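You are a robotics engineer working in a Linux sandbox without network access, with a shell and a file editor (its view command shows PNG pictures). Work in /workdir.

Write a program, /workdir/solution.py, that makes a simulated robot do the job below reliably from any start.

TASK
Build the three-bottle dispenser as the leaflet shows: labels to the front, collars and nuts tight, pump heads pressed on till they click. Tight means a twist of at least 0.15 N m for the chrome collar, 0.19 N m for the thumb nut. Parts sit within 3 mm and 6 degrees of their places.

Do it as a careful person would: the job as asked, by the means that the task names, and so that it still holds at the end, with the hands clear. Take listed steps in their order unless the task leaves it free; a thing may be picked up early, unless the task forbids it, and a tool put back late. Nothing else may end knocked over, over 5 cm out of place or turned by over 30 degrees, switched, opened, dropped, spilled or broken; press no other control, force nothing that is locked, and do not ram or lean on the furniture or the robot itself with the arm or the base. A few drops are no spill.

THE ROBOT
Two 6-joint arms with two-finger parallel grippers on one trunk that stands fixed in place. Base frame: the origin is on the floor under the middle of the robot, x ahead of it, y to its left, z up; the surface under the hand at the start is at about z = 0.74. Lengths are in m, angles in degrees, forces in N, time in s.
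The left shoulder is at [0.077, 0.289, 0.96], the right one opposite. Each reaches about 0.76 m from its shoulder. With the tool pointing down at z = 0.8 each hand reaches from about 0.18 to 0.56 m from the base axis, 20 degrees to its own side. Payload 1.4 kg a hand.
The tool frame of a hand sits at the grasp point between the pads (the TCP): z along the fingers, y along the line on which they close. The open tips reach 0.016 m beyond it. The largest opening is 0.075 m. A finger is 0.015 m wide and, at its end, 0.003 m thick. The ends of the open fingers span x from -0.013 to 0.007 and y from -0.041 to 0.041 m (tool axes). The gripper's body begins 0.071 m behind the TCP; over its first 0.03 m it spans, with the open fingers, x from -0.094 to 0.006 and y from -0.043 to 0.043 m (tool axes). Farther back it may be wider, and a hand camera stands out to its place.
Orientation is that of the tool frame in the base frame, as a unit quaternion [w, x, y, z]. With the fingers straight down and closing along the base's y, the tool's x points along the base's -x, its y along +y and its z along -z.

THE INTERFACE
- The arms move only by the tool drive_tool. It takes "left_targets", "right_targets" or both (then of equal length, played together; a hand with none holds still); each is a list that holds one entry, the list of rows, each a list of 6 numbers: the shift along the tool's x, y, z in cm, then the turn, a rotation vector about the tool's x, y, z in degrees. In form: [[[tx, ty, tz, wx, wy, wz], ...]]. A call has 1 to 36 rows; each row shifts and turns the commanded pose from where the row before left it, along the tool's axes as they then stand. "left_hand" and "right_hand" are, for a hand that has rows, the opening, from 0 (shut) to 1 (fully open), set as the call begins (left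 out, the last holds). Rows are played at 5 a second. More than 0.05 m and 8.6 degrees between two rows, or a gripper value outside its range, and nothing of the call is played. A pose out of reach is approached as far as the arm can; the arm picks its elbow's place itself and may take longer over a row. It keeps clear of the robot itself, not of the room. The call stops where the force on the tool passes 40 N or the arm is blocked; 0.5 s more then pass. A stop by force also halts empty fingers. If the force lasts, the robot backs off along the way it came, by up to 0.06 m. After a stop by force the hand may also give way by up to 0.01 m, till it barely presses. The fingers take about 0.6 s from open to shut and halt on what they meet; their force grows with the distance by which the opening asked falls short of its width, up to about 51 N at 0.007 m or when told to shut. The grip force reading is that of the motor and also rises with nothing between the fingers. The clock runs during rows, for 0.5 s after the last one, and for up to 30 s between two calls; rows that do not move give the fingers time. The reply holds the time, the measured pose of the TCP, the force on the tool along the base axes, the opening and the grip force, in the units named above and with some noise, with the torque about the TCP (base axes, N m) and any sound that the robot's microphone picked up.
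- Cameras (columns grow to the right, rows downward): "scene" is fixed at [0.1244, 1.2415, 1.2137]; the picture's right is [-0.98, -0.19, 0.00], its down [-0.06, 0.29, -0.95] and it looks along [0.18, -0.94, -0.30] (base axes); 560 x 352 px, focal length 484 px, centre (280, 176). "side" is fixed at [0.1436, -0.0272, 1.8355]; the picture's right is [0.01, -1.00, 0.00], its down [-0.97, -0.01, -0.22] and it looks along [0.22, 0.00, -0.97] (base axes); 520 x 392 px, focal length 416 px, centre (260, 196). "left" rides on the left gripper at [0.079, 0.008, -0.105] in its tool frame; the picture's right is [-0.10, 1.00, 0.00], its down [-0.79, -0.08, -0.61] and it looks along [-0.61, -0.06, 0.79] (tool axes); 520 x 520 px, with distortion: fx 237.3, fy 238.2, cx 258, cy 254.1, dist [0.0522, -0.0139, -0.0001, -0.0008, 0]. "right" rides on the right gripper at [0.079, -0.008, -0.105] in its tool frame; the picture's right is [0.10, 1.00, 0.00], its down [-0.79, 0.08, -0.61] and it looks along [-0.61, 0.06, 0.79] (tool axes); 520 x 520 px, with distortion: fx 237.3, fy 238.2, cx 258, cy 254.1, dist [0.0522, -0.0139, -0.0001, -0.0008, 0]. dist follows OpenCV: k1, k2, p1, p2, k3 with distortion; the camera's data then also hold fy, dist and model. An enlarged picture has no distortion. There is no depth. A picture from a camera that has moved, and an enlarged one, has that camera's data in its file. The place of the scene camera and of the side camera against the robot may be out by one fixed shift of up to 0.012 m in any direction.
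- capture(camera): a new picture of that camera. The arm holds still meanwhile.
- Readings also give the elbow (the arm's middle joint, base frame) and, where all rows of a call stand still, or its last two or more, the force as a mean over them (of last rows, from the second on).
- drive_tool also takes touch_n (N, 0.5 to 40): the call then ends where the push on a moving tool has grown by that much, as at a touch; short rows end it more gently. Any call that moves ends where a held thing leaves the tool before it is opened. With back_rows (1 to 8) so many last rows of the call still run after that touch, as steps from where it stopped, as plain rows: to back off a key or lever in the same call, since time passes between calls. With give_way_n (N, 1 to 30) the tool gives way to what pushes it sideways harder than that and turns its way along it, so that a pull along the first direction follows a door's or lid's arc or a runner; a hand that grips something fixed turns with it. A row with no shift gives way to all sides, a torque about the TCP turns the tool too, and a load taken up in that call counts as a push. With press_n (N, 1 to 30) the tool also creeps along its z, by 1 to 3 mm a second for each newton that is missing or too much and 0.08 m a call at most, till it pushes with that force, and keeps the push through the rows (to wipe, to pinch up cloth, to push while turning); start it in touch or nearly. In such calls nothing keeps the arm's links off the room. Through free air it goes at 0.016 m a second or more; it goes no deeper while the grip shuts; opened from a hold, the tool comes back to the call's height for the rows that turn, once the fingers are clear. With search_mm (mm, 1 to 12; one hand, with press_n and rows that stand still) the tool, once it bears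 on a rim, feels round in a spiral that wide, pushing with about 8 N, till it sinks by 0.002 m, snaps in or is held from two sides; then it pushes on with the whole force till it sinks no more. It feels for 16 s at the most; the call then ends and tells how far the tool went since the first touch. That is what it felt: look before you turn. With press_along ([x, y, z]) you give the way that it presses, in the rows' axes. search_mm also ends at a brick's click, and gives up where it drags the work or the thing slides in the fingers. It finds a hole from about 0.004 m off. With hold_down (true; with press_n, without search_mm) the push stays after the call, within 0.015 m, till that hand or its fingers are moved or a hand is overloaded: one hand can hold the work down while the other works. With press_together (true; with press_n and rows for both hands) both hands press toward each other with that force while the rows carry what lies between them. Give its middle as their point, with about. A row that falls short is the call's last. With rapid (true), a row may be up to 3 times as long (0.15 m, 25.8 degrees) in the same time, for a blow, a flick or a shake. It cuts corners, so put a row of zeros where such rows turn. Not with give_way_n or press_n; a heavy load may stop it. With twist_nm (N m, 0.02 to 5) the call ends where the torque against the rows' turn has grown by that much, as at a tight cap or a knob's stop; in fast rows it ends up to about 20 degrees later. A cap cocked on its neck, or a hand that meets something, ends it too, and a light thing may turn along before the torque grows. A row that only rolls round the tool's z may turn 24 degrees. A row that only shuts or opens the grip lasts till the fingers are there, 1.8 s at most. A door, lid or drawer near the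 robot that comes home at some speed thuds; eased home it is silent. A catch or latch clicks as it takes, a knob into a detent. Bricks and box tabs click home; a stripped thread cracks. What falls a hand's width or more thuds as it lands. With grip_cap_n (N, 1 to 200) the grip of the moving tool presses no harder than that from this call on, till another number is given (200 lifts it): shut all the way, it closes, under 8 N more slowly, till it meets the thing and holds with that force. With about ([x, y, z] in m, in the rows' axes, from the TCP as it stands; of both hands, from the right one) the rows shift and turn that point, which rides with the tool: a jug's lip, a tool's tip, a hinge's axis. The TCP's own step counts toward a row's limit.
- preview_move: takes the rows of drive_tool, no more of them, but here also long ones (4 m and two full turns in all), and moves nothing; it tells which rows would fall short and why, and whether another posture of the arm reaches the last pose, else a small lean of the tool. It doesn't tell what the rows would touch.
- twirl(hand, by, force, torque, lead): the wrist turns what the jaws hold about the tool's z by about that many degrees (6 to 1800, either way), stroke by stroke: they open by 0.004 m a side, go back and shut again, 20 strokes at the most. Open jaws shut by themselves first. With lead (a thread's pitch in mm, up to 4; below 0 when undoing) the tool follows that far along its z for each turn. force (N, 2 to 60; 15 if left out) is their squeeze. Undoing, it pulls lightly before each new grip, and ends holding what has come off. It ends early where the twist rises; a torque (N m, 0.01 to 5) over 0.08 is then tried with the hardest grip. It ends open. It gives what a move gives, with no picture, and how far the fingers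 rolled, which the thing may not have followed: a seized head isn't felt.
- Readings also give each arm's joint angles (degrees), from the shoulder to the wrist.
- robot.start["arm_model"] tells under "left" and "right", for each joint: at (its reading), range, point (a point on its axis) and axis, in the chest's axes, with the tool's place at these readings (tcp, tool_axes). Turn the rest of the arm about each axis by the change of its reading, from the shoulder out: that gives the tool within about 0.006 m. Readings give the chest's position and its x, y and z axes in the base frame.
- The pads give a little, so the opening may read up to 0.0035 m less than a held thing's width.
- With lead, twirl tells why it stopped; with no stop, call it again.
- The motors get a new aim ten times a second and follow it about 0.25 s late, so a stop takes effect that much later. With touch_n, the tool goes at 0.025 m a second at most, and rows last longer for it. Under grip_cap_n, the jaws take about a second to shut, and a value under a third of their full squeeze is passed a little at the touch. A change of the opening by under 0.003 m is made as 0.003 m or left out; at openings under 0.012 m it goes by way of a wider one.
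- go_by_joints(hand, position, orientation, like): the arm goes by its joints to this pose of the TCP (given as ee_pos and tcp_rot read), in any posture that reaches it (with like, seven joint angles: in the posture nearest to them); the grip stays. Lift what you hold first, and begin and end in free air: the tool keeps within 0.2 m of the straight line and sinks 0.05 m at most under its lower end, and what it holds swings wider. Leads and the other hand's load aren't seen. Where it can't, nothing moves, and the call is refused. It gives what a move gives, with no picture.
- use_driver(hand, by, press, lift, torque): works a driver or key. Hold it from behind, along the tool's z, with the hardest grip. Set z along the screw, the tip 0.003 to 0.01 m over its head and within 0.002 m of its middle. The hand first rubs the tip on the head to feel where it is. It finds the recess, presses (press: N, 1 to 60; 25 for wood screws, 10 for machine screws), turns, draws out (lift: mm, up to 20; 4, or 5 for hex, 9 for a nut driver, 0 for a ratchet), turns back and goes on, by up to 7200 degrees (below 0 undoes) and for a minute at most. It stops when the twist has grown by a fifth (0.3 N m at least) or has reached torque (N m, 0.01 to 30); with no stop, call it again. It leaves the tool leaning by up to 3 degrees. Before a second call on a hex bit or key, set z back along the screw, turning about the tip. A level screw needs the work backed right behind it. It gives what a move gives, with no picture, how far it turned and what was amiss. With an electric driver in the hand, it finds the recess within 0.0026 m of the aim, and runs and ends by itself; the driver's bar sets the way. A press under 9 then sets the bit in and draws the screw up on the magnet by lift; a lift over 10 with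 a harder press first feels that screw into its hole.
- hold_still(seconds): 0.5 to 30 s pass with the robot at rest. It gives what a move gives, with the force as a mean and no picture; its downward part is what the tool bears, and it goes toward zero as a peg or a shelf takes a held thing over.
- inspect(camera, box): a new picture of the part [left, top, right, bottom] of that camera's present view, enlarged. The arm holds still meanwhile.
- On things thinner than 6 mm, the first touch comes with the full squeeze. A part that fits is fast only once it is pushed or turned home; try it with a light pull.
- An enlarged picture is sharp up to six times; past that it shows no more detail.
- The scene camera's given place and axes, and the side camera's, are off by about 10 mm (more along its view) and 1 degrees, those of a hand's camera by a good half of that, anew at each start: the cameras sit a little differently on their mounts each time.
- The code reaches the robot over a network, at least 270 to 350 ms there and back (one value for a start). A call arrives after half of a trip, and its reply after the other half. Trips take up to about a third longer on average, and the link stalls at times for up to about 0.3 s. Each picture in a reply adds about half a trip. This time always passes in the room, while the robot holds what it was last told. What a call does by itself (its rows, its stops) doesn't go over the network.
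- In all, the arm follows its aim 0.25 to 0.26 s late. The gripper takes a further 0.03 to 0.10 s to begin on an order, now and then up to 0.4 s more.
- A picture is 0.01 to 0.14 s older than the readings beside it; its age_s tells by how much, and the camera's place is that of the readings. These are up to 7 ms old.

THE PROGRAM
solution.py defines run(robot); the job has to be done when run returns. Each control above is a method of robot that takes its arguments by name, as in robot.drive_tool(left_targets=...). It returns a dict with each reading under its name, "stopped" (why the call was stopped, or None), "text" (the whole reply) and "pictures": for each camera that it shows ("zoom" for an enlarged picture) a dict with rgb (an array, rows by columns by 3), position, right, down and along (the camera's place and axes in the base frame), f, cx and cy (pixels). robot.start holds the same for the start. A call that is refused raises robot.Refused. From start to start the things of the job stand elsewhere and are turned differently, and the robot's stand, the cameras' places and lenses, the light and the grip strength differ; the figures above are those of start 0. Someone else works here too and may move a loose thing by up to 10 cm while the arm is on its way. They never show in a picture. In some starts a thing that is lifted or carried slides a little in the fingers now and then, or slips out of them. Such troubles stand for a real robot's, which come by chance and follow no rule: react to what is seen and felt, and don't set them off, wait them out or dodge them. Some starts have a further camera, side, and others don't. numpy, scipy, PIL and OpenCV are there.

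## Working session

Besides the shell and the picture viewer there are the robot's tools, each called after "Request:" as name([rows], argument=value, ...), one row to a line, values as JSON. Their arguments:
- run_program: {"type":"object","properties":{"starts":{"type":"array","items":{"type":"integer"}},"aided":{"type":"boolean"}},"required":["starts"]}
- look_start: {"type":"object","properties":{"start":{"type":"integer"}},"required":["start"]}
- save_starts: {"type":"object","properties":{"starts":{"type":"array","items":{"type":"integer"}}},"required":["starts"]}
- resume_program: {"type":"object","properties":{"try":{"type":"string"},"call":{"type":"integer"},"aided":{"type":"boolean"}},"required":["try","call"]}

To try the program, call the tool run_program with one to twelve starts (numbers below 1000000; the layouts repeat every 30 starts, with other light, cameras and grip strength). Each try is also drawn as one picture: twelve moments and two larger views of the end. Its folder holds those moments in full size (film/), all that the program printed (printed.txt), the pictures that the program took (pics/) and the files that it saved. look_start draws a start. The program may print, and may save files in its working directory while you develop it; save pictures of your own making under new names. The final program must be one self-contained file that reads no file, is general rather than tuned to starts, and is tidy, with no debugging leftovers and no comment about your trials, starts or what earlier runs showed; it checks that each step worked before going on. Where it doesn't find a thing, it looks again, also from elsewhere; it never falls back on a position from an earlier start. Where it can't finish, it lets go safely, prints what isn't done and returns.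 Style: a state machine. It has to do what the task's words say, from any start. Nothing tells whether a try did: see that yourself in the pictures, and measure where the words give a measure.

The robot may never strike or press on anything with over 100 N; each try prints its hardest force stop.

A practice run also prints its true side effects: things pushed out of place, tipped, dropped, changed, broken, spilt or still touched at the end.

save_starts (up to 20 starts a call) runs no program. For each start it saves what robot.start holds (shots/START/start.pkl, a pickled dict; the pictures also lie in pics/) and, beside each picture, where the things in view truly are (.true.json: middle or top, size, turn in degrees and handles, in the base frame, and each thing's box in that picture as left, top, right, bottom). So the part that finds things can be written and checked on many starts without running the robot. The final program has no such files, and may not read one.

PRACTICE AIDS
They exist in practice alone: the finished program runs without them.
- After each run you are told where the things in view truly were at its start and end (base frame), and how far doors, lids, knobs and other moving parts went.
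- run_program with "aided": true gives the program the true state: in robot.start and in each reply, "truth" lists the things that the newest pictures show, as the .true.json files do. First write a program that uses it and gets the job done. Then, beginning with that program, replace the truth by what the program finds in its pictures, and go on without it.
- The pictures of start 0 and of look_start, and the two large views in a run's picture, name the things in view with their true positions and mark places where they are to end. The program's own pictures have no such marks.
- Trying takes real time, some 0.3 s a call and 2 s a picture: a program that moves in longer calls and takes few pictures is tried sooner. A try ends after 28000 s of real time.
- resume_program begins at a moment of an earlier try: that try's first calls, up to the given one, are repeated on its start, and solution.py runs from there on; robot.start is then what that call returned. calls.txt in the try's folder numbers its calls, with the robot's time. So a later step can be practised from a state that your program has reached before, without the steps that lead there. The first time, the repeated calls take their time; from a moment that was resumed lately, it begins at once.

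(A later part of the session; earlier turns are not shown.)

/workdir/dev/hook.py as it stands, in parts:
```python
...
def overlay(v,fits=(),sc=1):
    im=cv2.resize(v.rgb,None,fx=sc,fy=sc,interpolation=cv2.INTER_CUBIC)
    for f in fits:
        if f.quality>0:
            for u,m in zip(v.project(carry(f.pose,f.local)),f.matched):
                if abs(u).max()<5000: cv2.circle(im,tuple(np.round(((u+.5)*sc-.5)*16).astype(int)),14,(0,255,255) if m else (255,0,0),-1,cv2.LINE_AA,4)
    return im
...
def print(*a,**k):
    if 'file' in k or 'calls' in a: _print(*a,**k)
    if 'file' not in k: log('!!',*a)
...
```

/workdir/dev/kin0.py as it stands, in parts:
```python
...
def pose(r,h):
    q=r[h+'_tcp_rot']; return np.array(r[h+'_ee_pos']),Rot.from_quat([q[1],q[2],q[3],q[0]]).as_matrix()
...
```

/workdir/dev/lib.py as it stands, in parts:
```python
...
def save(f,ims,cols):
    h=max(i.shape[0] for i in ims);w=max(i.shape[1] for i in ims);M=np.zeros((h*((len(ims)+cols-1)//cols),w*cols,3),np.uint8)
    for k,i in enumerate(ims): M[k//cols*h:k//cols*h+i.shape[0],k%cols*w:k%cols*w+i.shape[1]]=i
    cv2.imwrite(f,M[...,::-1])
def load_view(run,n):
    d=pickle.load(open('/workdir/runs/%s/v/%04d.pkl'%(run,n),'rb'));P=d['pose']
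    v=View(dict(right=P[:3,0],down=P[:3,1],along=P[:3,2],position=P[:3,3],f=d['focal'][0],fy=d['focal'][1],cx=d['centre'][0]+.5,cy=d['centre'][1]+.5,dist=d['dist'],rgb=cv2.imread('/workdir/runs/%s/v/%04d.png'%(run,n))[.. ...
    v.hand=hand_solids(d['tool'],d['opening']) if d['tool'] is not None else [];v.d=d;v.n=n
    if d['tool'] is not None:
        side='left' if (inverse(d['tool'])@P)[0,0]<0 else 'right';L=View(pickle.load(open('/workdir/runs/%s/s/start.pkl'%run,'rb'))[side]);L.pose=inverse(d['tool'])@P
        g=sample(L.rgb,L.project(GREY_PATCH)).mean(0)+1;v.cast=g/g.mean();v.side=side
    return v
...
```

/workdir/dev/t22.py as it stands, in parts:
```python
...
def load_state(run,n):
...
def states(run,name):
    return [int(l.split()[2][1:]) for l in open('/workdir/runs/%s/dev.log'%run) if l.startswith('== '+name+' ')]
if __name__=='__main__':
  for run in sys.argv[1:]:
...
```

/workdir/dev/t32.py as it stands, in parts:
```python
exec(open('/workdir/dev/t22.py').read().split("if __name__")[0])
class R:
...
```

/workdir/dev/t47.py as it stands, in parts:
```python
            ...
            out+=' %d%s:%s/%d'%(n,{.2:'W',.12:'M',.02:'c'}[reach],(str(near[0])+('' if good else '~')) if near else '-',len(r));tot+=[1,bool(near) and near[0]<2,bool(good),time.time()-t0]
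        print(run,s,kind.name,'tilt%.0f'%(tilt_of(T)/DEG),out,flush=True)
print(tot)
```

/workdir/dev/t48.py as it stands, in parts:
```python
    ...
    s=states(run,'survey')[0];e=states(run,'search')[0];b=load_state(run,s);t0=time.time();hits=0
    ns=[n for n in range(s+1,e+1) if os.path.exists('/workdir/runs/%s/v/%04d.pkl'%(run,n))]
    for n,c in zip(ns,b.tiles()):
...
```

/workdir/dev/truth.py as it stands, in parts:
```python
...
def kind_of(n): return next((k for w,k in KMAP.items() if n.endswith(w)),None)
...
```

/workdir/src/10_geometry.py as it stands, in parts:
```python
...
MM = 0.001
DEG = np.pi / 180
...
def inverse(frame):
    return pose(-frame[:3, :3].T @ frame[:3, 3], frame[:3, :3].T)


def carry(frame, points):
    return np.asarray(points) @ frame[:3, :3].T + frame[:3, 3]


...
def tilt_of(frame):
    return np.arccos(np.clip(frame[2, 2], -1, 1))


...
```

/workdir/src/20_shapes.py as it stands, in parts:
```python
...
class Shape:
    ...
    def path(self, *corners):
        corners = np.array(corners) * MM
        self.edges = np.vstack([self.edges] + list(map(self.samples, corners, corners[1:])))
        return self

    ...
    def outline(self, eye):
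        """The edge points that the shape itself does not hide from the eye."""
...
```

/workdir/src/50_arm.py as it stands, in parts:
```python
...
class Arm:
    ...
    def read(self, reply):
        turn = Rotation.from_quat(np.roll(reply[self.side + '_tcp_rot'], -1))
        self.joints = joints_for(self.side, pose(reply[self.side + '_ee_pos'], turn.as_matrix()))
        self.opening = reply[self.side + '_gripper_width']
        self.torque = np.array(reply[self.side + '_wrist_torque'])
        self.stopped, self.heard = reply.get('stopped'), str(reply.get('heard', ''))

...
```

```bash
cd /workdir && cat > dev/t51.py <<'E'
# accepted strays: picture + qualities
exec(open('/workdir/dev/t22.py').read().split("if __name__")[0])
import os
ims=[]
for run in sys.argv[2:]:
    ch=states(run,'choose');first=ch[0]
    for s in states(run,'search'):
        if s<=first: continue
        e=min([c for c in ch if c>s],default=None)
        if e is None or not os.path.exists('/workdir/runs/%s/v/%04d.pkl'%(run,e)): continue
        b=load_state(run,s);kind=b.job.kind
        if kind.name not in sys.argv[1]: continue
        ns=[n for n in range(s+1,e+1) if os.path.exists('/workdir/runs/%s/v/%04d.pkl'%(run,n))][-3:]
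        V=[load_view(run,n) for n in ns];F=[[f for f in v.d['fits'] if f['shape']==kind.name] for v in V]
        k=min(map(len,F))
        if not k: print(run,e,'none');continue
        F=[f[-k:] for f in F];i=np.argmax([sum(f[i]['quality'] for f in F) for i in range(k)]);T=F[-1][i]['pose'];c=carry(T,kind.middle)
        st=[t for v in V for t in v.d['truth'] if kind_of(t['name']) is kind]
        print(run[4:],e,kind.name,(carry(inverse(b.stand.pose),c)/MM).round(),'tilt%.0f'%(tilt_of(T)/DEG),[round(float(f[i]['quality']),2) for f in F],'truth',min([(round(np.linalg.norm(c-t['centre'])*1000),t['tilt']) for t in st],default=None))
        im=overlay(V[0],pts=carry(F[0][i]['pose'],kind.shape.outline(carry(inverse(T),V[0].pose[:3,3]))[:,:3]));im=cv2.resize(im,(180,180),interpolation=cv2.INTER_AREA);cv2.putText(im,run[9:]+':%d'%e,(2,12),0,.45,(255,255,0));ims.append(im)
save('/tmp/m.png',ims,8)
E
python3 dev/t51.py collar,nut 029_start0 029_start4 029_start7 029_start13
```

```text
start0 456 collar [94. 10.  7.] tilt0 [0.89, 0.87, 0.95] truth (15, 0)
start0 510 collar [  86. -144.    7.] tilt0 [0.87, 0.91, 0.96] truth None
start0 533 collar [  33. -346.   16.] tilt89 [0.88, 0.86, 0.81] truth (12, 90)
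start0 556 collar [  14. -247.    7.] tilt0 [0.94, 0.95, 0.91] truth (14, 0)
start0 744 collar [-10. 138. 105.] tilt90 [0.5, 0.41, 0.84] truth (88, 0)
start0 892 collar [-19.  85. 105.] tilt83 [0.58, 0.55, 0.91] truth (44, 0)
start0 969 collar [-195.   51.   20.] tilt95 [0.85, 0.79, 0.47] truth (225, 0)
start0 1065 collar [-207.  215.   17.] tilt85 [0.97, 0.68, 0.92] truth (287, 0)
start0 1101 collar [-209.  274.   19.] tilt90 [0.0, 0.0, 0.92] truth (325, 0)
start0 1131 collar [-214.  239.   18.] tilt90 [0.0, 0.0, 0.83] truth (306, 0)
start0 1208 collar [-210.  207.   18.] tilt90 [0.7, 0.65, 0.85] truth (285, 0)
start0 1258 collar [-39.  56.  28.] tilt110 [0.87, 0.57, 0.43] truth (95, 0)
start0 1298 collar [-29.  80.  45.] tilt88 [0.63, 0.63, 0.83] truth (117, 0)
start0 1319 collar [-44. 102.  42.] tilt96 [0.63, 0.54, 0.64] truth (141, 0)
start4 793 collar [ 91. -12.   8.] tilt179 [0.87, 0.78, 0.89] truth (15, 180)
start4 817 collar [-98. 379.  18.] tilt89 [0.95, 0.9, 0.82] truth (35, 90)
start4 842 collar [-102.  368.    9.] tilt0 [0.95, 0.97, 0.93] truth (34, 0)
start4 926 collar [-164.  -58.    9.] tilt0 [0.98, 0.95, 0.95] truth (18, 0)
start4 1059 collar [ -12. -193.    9.] tilt179 [0.71, 0.81, 0.85] truth None
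start4 1109 collar [  25. -396.   17.] tilt89 [0.9, 0.82, 0.91] truth (6, 90)
start4 1132 collar [  22. -403.    9.] tilt0 [0.92, 0.95, 0.92] truth (9, 0)
start4 1158 collar [  48. -214.    6.] tilt0 [0.94, 0.95, 0.77] truth (4, 0)
start4 1486 nut [ 102. -326.   39.] tilt115 [0.67, 0.69, 0.7] truth (238, 0)
029_start4 1792 none
start7 508 collar [-106.  -40.    7.] tilt0 [0.98, 0.92, 0.94] truth (29, 0)
start7 957 collar [ 272. -319.   19.] tilt89 [0.65, 0.81, 0.79] truth (240, 0)
start7 981 collar [ 268. -149.   22.] tilt89 [0.81, 0.82, 0.84] truth (208, 0)
start7 1024 collar [  96. -337.   20.] tilt73 [0.96, 0.73, 0.64] truth (144, 0)
start7 1090 collar [ 270. -317.   19.] tilt92 [0.79, 0.8, 0.79] truth (238, 0)
029_start7 1098 none
start7 1144 collar [ 247. -336.   20.] tilt86 [0.73, 0.72, 0.71] truth (229, 0)
start7 1176 collar [ 271. -317.   22.] tilt92 [0.79, 0.8, 0.8] truth None
029_start7 1188 none
start7 1206 collar [ 248. -337.   19.] tilt86 [0.74, 0.74, 0.7] truth None
start7 1230 collar [ 247. -337.   20.] tilt86 [0.72, 0.72, 0.71] truth (229, 0)
start7 1252 collar [  79. -182.    7.] tilt0 [0.95, 0.84, 0.91] truth (27, 0)
start7 1372 nut [-110.   20.    6.] tilt0 [0.93, 0.94, 0.91] truth None
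start7 1416 nut [ -26. -198.   13.] tilt91 [0.85, 0.97, 0.96] truth (28, 90)
start7 1438 nut [-103. -398.    8.] tilt0 [0.86, 0.94, 0.91] truth (29, 0)
start13 406 collar [ 82. -24.  10.] tilt179 [0.88, 0.8, 0.93] truth (20, 180)
start13 448 collar [-101.  401.   21.] tilt88 [0.85, 0.89, 0.87] truth (27, 90)
start13 473 collar [-99. 397.  11.] tilt0 [0.95, 0.96, 0.96] truth (27, 0)
start13 544 collar [  26. -259.    7.] tilt0 [0.96, 0.99, 0.95] truth (14, 0)
start13 594 collar [ 120. -155.    7.] tilt0 [0.96, 0.0, 0.95] truth (18, 0)
start13 691 nut [-193. -138.    8.] tilt0 [0.86, 0.95, 0.91] truth (15, 0)
start13 734 nut [ -29. -171.    6.] tilt0 [0.91, 0.93, 0.96] truth (16, 0)
```

View /tmp/m.png

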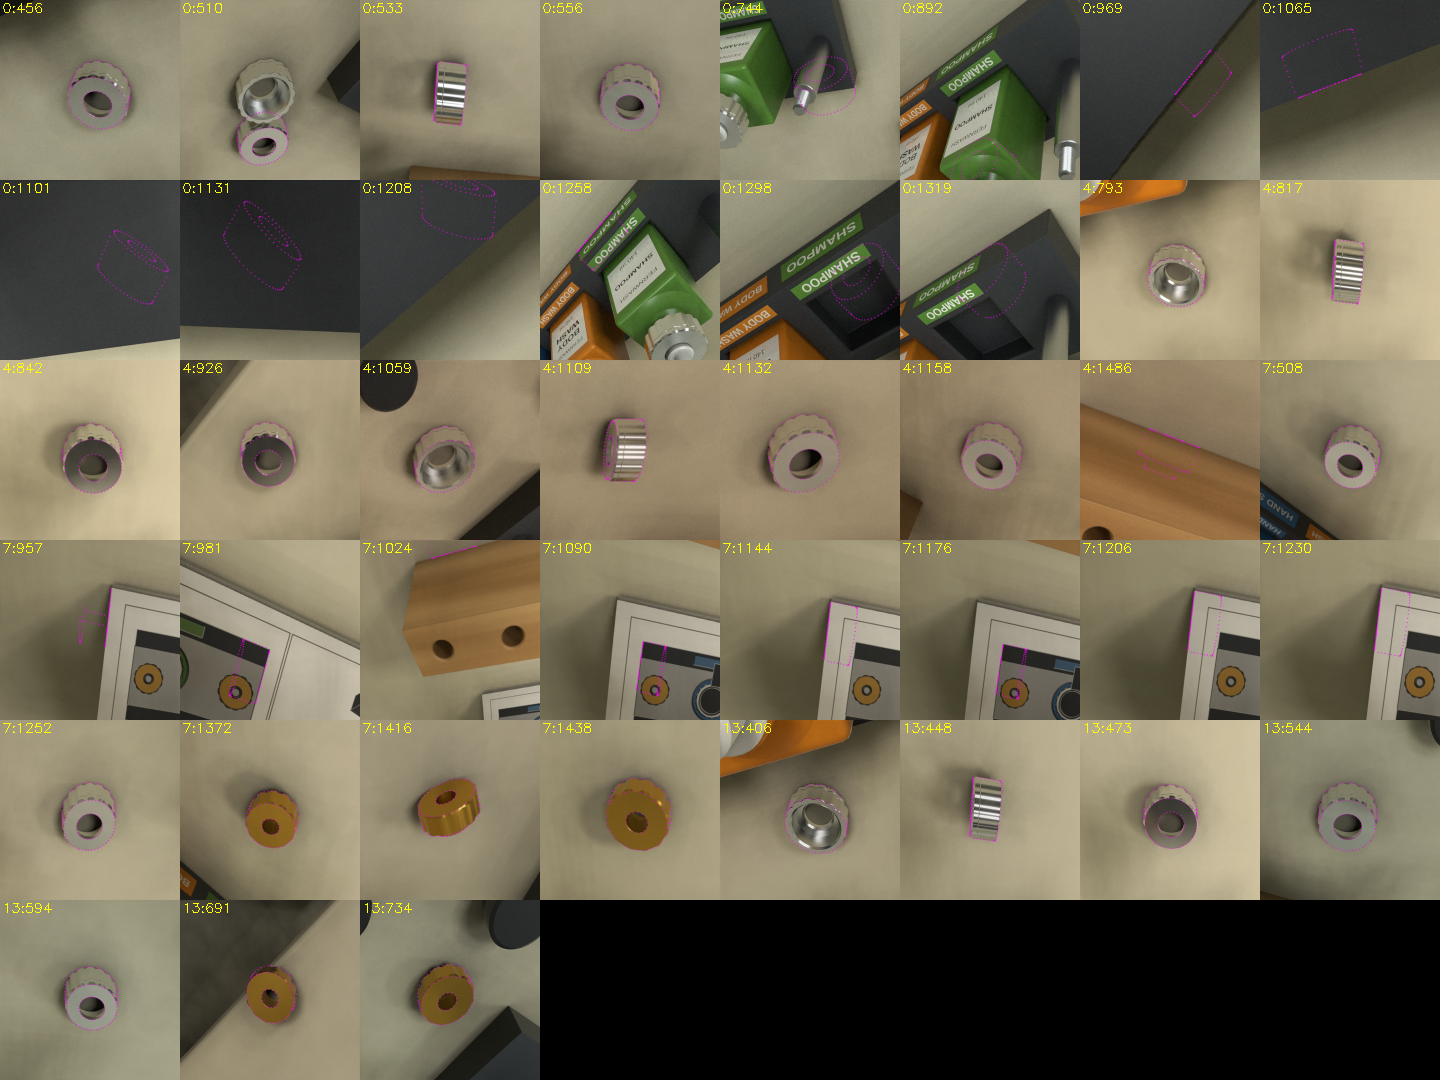

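```bash
cd /workdir && wc -l src/* && cat src/75_bench*
```

```text
   153 src/10_geometry.py
   179 src/20_shapes.py
   196 src/30_vision.py
   134 src/40_kinematics.py
   133 src/50_arm.py
   273 src/60_world.py
   141 src/65_find.py
   264 src/70_plan.py
   187 src/75_bench.py
   464 src/80_job.py
  2124 total
# ------------------------------------------------------------------ looking and handling

SLIDES = ([np.array([x, 0, z, 0, 0, 0]) * MM for x in range(-24, 25, 6) for z in (0, 6)]
          + [np.array([0, 0, 0, 0, turn, 0]) * DEG for turn in (-30, -20, -10, 10, 20, 30)])


class Bench:
    """What is known of the table, and the looks and moves that keep it up to date.

    The stand, where it was first seen, fixes the frame in which everything else is placed.
    """

    def __init__(self, robot):
        self.arms = [Arm(robot, side) for side in SHOULDERS]
        self.arm = self.arms[0]         # the working arm
        self.deck, self.unseen = Thing(DECK, np.eye(4)), Thing(UNSEEN, np.eye(4))
        self.stand = self.easel = None
        self.furniture = [self.deck, self.unseen]
        self.loose, self.built = [], []
        self.load = None                # the part in the working hand
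        self.held = None                # its pose in the tool's frame
        self.width = 0.0                # and its width between the fingers

    def things(self, *left_out):
        return [thing for thing in self.furniture + self.loose + self.built if thing not in left_out]

    def bodies(self, *left_out):
        """What may be in the way of a look."""
        return [(thing.pose, thing.shape.solids)
                for thing in self.things(self.unseen, self.easel, *left_out)]

    def park(self, arm):
        outward = np.sign(SHOULDERS[arm.side][1])
        rest = pose((0.3, 0.46 * outward, 0.99), hand_axes(0.5 * outward, 0))
        if distance(arm.tool, rest) > 0.02:
            self.arm = arm
            self.travel(rest, FULL_OPENING)

    def use(self, arm):
        """Makes this the working arm, and takes the other out of its way."""
        self.park(next(other for other in self.arms if other is not arm))
        self.arm = arm

    def travel(self, goal, opening=None):
        hand = hand_points(self.arm.opening if opening is None else opening)
        load = carry(self.held, self.load.kind.points) if self.load else hand[:0]
        way = route(self.arm, lifted(goal, RISE), hand, load, self.things(self.load))
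        self.arm.arrive(goal, way=way, opening=opening)

    def tour(self, target, count, **options):
        """Takes the open hand to one lookout on the target after another."""
        for tool in varied(self.arm, lookouts(self.arm, target, self.things(), **options), count):
            self.travel(tool, FULL_OPENING)
            yield tool

    def look_for_stand(self):
        """Searches the table for the stand. Returns its fit and the colours of its pockets."""
        for x, y in ((0.45, 0), (0.45, 0.15), (0.45, -0.15), (0.33, 0), (0.57, 0)):
            target = np.array([x, y, TABLE])
            for _ in self.tour(target, 3, reach=0.38, pitch=20):
                found = spot_stand(self.arm.look(), target)
                if found:
                    return found
        raise Trouble('the stand is nowhere to be seen')

    def sight_stand(self):
        """Sets the working arm's calibration right by a look at the stand, if it is in sight."""
        arm, view, stand = self.arm, self.arm.look(), self.stand
        self.follow_load()
        trial = arm.calibration.moved_to(arm.joints)
        slopes, view.pose = trial.slopes(stand.pose[:3, 3]), trial.camera(arm.joints)
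        spread = np.linalg.cholesky(slopes @ trial.covariance @ slopes.T)
        fit = Fit(view, STAND, stand.pose, spread, self.bodies(stand))
        if fit.quality < (0.5 if self.built else 0.6) or fit.count < 40:
            return False
        trial.learn(slopes, fit.twist, fit.information)
        arm.calibration = trial
        self.follow_load()
        return True

    def stands_free(self, thing, others):
        """Whether a part can be where it seems: borne by something, and inside of nothing."""
        lowest = thing.points()[:, 2].min() - TABLE
        sunk = sum(other.encloses(thing.points(0.6)).mean() for other in others
                   if other.shape is not RACK or fallen(thing.pose))
        return sunk < 0.3 and lowest > -15 * MM and (
            lowest < thing.kind.foot + 7 * MM or any(other.gap(thing.points()) < 7 * MM for other in others))

    def scan(self, centre, radius):
        return Scan(self.arm.look(centre + circle_points(radius, 0.02)), centre, radius + 0.03, 1.5 * MM)

    def look_over(self, centre):
        """Takes note of the parts that stand round a point of the table as they were laid out."""
        scan = self.scan(centre, 0.14)
        found = [thing for kind in KINDS
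                 for thing in spot_parts(scan, kind, [as_laid_out(kind)], self.bodies(*self.loose))
                 if self.stands_free(thing, self.things(self.unseen, *self.loose))]
        self.loose = apart(self.loose + found)

    def strays(self, scan, kind):
        """The parts of a kind, not known yet, that a scan shows lying in any way."""
        for levels in ([0.003], [0.028, 0.06, 0.092]):
            ways = [as_laid_out(kind)] + [way for level in levels for way in as_dropped(kind, level)]
            found = [thing for thing in spot_parts(scan, kind, ways, self.bodies())
                     if self.stands_free(thing, self.things(self.unseen, self.easel))
                     and not self.easel.encloses(thing.points() - (0.03, 0, 0)).any()]
            if found:
                break
        return found

    def examine(self, stray):
        """Looks at a stray part from close by and from several sides, to see how it lies."""
        kind, centre = stray.kind, carry(stray.pose, stray.kind.middle)
        views, guesses = [], [stray]
        self.furniture.append(stray)
        try:
            for _ in self.tour(centre, 3, reach=0.2 if kind is not PLATE else 0.3):
                views.append(self.arm.look(centre + 1.6 * (stray.corners() - centre)))
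        finally:
            self.furniture.remove(stray)
        for view in views:
            for other in self.loose:        # it may have bumped into these
                if other.gap(stray.points()) < 0.01:
                    self.measure(view, other, 4, 1, 6)
            guesses += self.strays(Scan(view, centre, 0.02, 1.5 * MM), kind)
        for guess in guesses:
            fits = [self.refit(view, guess, 2, 2, 2) for view in views]
            guess.merit = (sum(fit.quality * fit.share for fit in fits)
                           / (sum(fit.share for fit in fits) + 0.35))
        best = max(guesses, key=lambda guess: guess.merit)
        if best.merit > 0.6:
            best.merit = np.inf
            self.loose.append(best)

    def refit(self, view, thing, shift, rise, turn=0.0, tilt=0.0):
        """A part's fit in a picture; it may be off by so many millimetres and degrees."""
        if fallen(thing.pose):
            turn = tilt = max(turn, 2)
        elif not thing.kind.keyed:
            turn = 0
        spread = np.array([shift * MM, shift * MM, rise * MM, tilt * DEG, tilt * DEG, turn * DEG])
        pivot = carry(thing.pose, thing.kind.middle) if fallen(thing.pose) else None
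        return Fit(view, thing.shape, thing.pose, spread, self.bodies(thing), pivot)

    def measure(self, view, thing, *leeway):
        """Corrects a part's pose by a picture. Returns whether the part was made out."""
        fit = self.refit(view, thing, *leeway)
        if fit.quality > 0.6:
            thing.pose = fit.pose
        return fit.quality > 0.6

    def follow_load(self):
        if self.load:
            self.load.pose = self.arm.tool @ self.held

    def holding(self):
        return self.load is not None and self.arm.holds(self.width)

    def check_load(self, *also):
        """Makes sure that the part is in the fingers, and measures how it sits there. Returns
        the picture, which also shows the given points."""
        load = self.load
        if not self.holding():
            raise Trouble('the %s is not in the fingers' % load.kind.name)
        self.follow_load()
        view = self.arm.look(np.vstack([load.corners(), *also]))
        self.follow_load()
        tool, others = self.arm.tool, self.bodies(load)
        spread = np.kron(np.eye(2), tool[:3, :3]) * np.r_[
            np.array([1.5, 0.5, 1.5]) * MM, np.array([4 if load.kind is PLATE else 0.7, 3, 1.5]) * DEG]

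        def fit_after(slide):
            return Fit(view, load.shape, tool @ step(slide) @ self.held, spread, others, carry(tool, PAD))

        fit = fit_after(np.zeros(6))
        if fit.quality < 0.8:
            slid = max(map(fit_after, SLIDES), key=lambda other: other.quality * other.share ** 0.3)
            fit = slid if slid.quality > fit.quality + 0.07 else fit
        if fit.quality > 0.6:
            self.held, load.pose = inverse(tool) @ fit.pose, fit.pose
        return view

    def let_go(self, width):
        """Opens the fingers a little wider than this, and takes the hand straight up."""
        self.load = None
        self.arm.grip(width + 0.01)
        self.arm.move(lifted(self.arm.tool, 0.04), stride=0.01)
```

```bash
cd /workdir && cat src/65_find*
```

```text
# ------------------------------------------------------------------------ finding things

HUES = {'orange': 31, 'green': 90, 'blue': 207}


def colour_at(view, points):
    """The nearest hue's name, the saturation and the brightness (against the whole picture's)
    that the picture shows at these points."""
    rgb = np.float32(np.median(sample(view.rgb, view.project(points)), 0) / view.cast)
    hue, saturation, value = cv2.cvtColor(rgb[None, None], cv2.COLOR_RGB2HSV)[0, 0]
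    return (min(HUES, key=lambda name: abs(HUES[name] - hue)), saturation,
            value / np.percentile((view.rgb[::8, ::8] / view.cast).max(2), 75))


class Scan:
    """A picture laid flat over a square of the table, to look for shapes all over it."""

    MARGIN = 0.14

    def __init__(self, view, centre, reach, cell):
        self.view, self.cell, self.levels = view, cell, {}
        self.eye = view.pose[:3, 3] - (*centre[:2], 0)
        self.margin, count = int(self.MARGIN / cell), int((reach + self.MARGIN) / cell)
        self.grid = centre[:2] + cell * np.moveaxis(np.mgrid[-count:count, -count:count], 0, 2)

    def level(self, height):
        """The edges at a height, as complex numbers: their strength at twice their angle."""
        if height not in self.levels:
            pixels = self.view.project(np.dstack([self.grid, np.full(self.grid.shape[:2], height)]))
            flat = np.log(sample(self.view.light, pixels) + 0.015)
            along_x, along_y = np.gradient(flat, axis=(0, 1))
            edges = -((along_x + 1j * along_y) ** 2).sum(2)
            edges *= ((pixels > 8) & (pixels < self.view.size - 8)).all(2)
            self.levels[height] = ndimage.gaussian_filter(edges / (np.abs(edges) + 0.02), 0.8)
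        return self.levels[height]

    def score(self, shape, frame):
        """For each cell, how well the shape would lie on edges if it stood there."""
        plan = shape.outline(carry(inverse(frame), self.eye))
        points, along = carry(frame, plan[:, :3]), plan[:, 3:] @ frame[:3, :3].T
        sight = self.eye - points
        along = (along - sight * along[:, 2:] / sight[:, 2:]) @ (1, -1j, 0)
        flat = np.flatnonzero(np.abs(along) > 0.5)
        flat, size = flat[::len(flat) // 150 + 1], len(self.grid) - 2 * self.margin
        total = np.zeros((size, size), np.complex64)
        for point, way in zip(points[flat], along[flat]):
            row, column = self.margin + np.round(point[:2] / self.cell).astype(int)
            edges = self.level(round(point[2] / (4 * MM)) * 4 * MM)
            total += edges[row:row + size, column:column + size] * complex(way / abs(way)) ** 2
        return total.real / len(flat)

    def find(self, shape, frames, count):
        """The likeliest poses, in order. Each is one of these frames, moved over the table."""
        scores = np.array([self.score(shape, frame) for frame in frames])
        best = scores.max(0)
        peaks = np.argwhere((best == ndimage.maximum_filter(best, 11)) & (best > 0.15))
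        return [pose((*self.grid[self.margin + row, self.margin + column], 0))
                @ frames[scores[:, row, column].argmax()]
                for row, column in sorted(peaks, key=lambda peak: -best[tuple(peak)])[:count]]


def spot_stand(view, centre):
    """The stand's fit in a picture and the colours of its pockets' tags, or None."""
    frames = [upright(UP * TABLE, yaw * DEG) for yaw in range(-88, 90, 4)]
    tags = [np.mgrid[-33:-28:2, y - 21:y + 22:2, 24:25].reshape(3, -1).T * MM for y in POCKETS]
    for guess in Scan(view, centre, 0.25, 3 * MM).find(STAND, frames, 3):
        fit = Fit(view, STAND, guess, np.repeat([12 * MM, 2.5 * DEG], 3))
        colours = [colour_at(view, carry(fit.pose, tag))[0] for tag in tags]
        if fit.quality > 0.65 and view.sees(carry(fit.pose, np.vstack(tags))).mean() > 0.9:
            if set(colours) == set(HUES):
                return fit, colours
    return None


def faces(bottle):
    """A bottle's pose with each of its four sides in turn taken for the label."""
    return [bottle @ upright((0, 0, 0), quarter * 90 * DEG) for quarter in range(4)]


def facing(bottle, eye):
    """How squarely the label is turned toward the eye."""
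    sight = carry(inverse(bottle), eye) - LABEL.mean(0)
    return -sight[0] / np.linalg.norm(sight)


def label_shows(view, bottle, colour, others):
    """1 if the label is where this pose has it, -1 if that side is bare, 0 if it isn't seen."""
    points = carry(bottle, LABEL)
    points = points[view.sees(points, others)]
    if facing(bottle, view.pose[:3, 3]) < 0.35 or len(points) < 0.4 * len(LABEL):
        return 0
    hue, saturation, _ = colour_at(view, points)
    return -1 if hue == colour and saturation > 0.28 else int(saturation < 0.24)


def as_laid_out(kind):
    """The poses to try for a part that stands as it was laid out, and how far off they may be."""
    return ([upright(UP * (TABLE + kind.foot), yaw * DEG) for yaw in kind.yaws],
            np.array([2 * MM, 2 * MM, 2 * MM, 0, 0, 4 * DEG * kind.keyed]))


def as_dropped(kind, level):
    """The like for each way in which it may have come to rest about this high over the table."""
    loosely = np.array([4 * MM, 4 * MM, 8 * MM, 7 * DEG, 7 * DEG, 4 * DEG])
    ways = [([upright(UP * (TABLE + level), yaw * DEG) @ kind.resting(tip, spin)
              for yaw in (range(0, 360, 6) if tip % 180 else kind.yaws)], loosely)
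            for tip, spin in kind.falls]
    if not kind.foot:
        frames, spread = as_laid_out(kind)
        ways.append(([lifted(frame, level) for frame in frames], np.where(spread, loosely, 0)))
    return ways


def spot_parts(scan, kind, ways, others):
    """The parts of a kind that a scan shows, at rest in one of these ways."""
    view, found = scan.view, []

    def likely(guess):
        skin = carry(guess, kind.skin)
        return kind.tone(*colour_at(view, skin)[1:]) and view.sees(skin, others).mean() > 0.6

    for frames, spread in ways:
        for guess in itertools.islice(filter(likely, scan.find(kind.shape, frames, 80)), 8):
            colour = colour_at(view, carry(guess, kind.skin))[0]
            if kind is BOTTLE:
                guess = min(faces(guess), key=lambda face: facing(face, view.pose[:3, 3]))
            rack = [(guess, RACK.solids)] if kind is PUMP and not fallen(guess) else []
            fit = Fit(view, kind.shape, guess, spread, others + rack, carry(guess, kind.middle))
            if fit.quality > 0.64 and fit.share > (0.45 if rack else 0.75):
                found.append(part(kind, fit.pose, colour if kind is BOTTLE else None))
                found[-1].merit = fit.quality ** 2 * fit.count * fit.share
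    return found


def apart(things):
    """Of things that would be in one another's place, only the one that was seen best."""
    kept = []
    for thing in sorted(things, key=lambda thing: -thing.merit):
        if all(other.gap(thing.points()) > 3 * MM for other in kept):
            kept.append(thing)
    return kept
```

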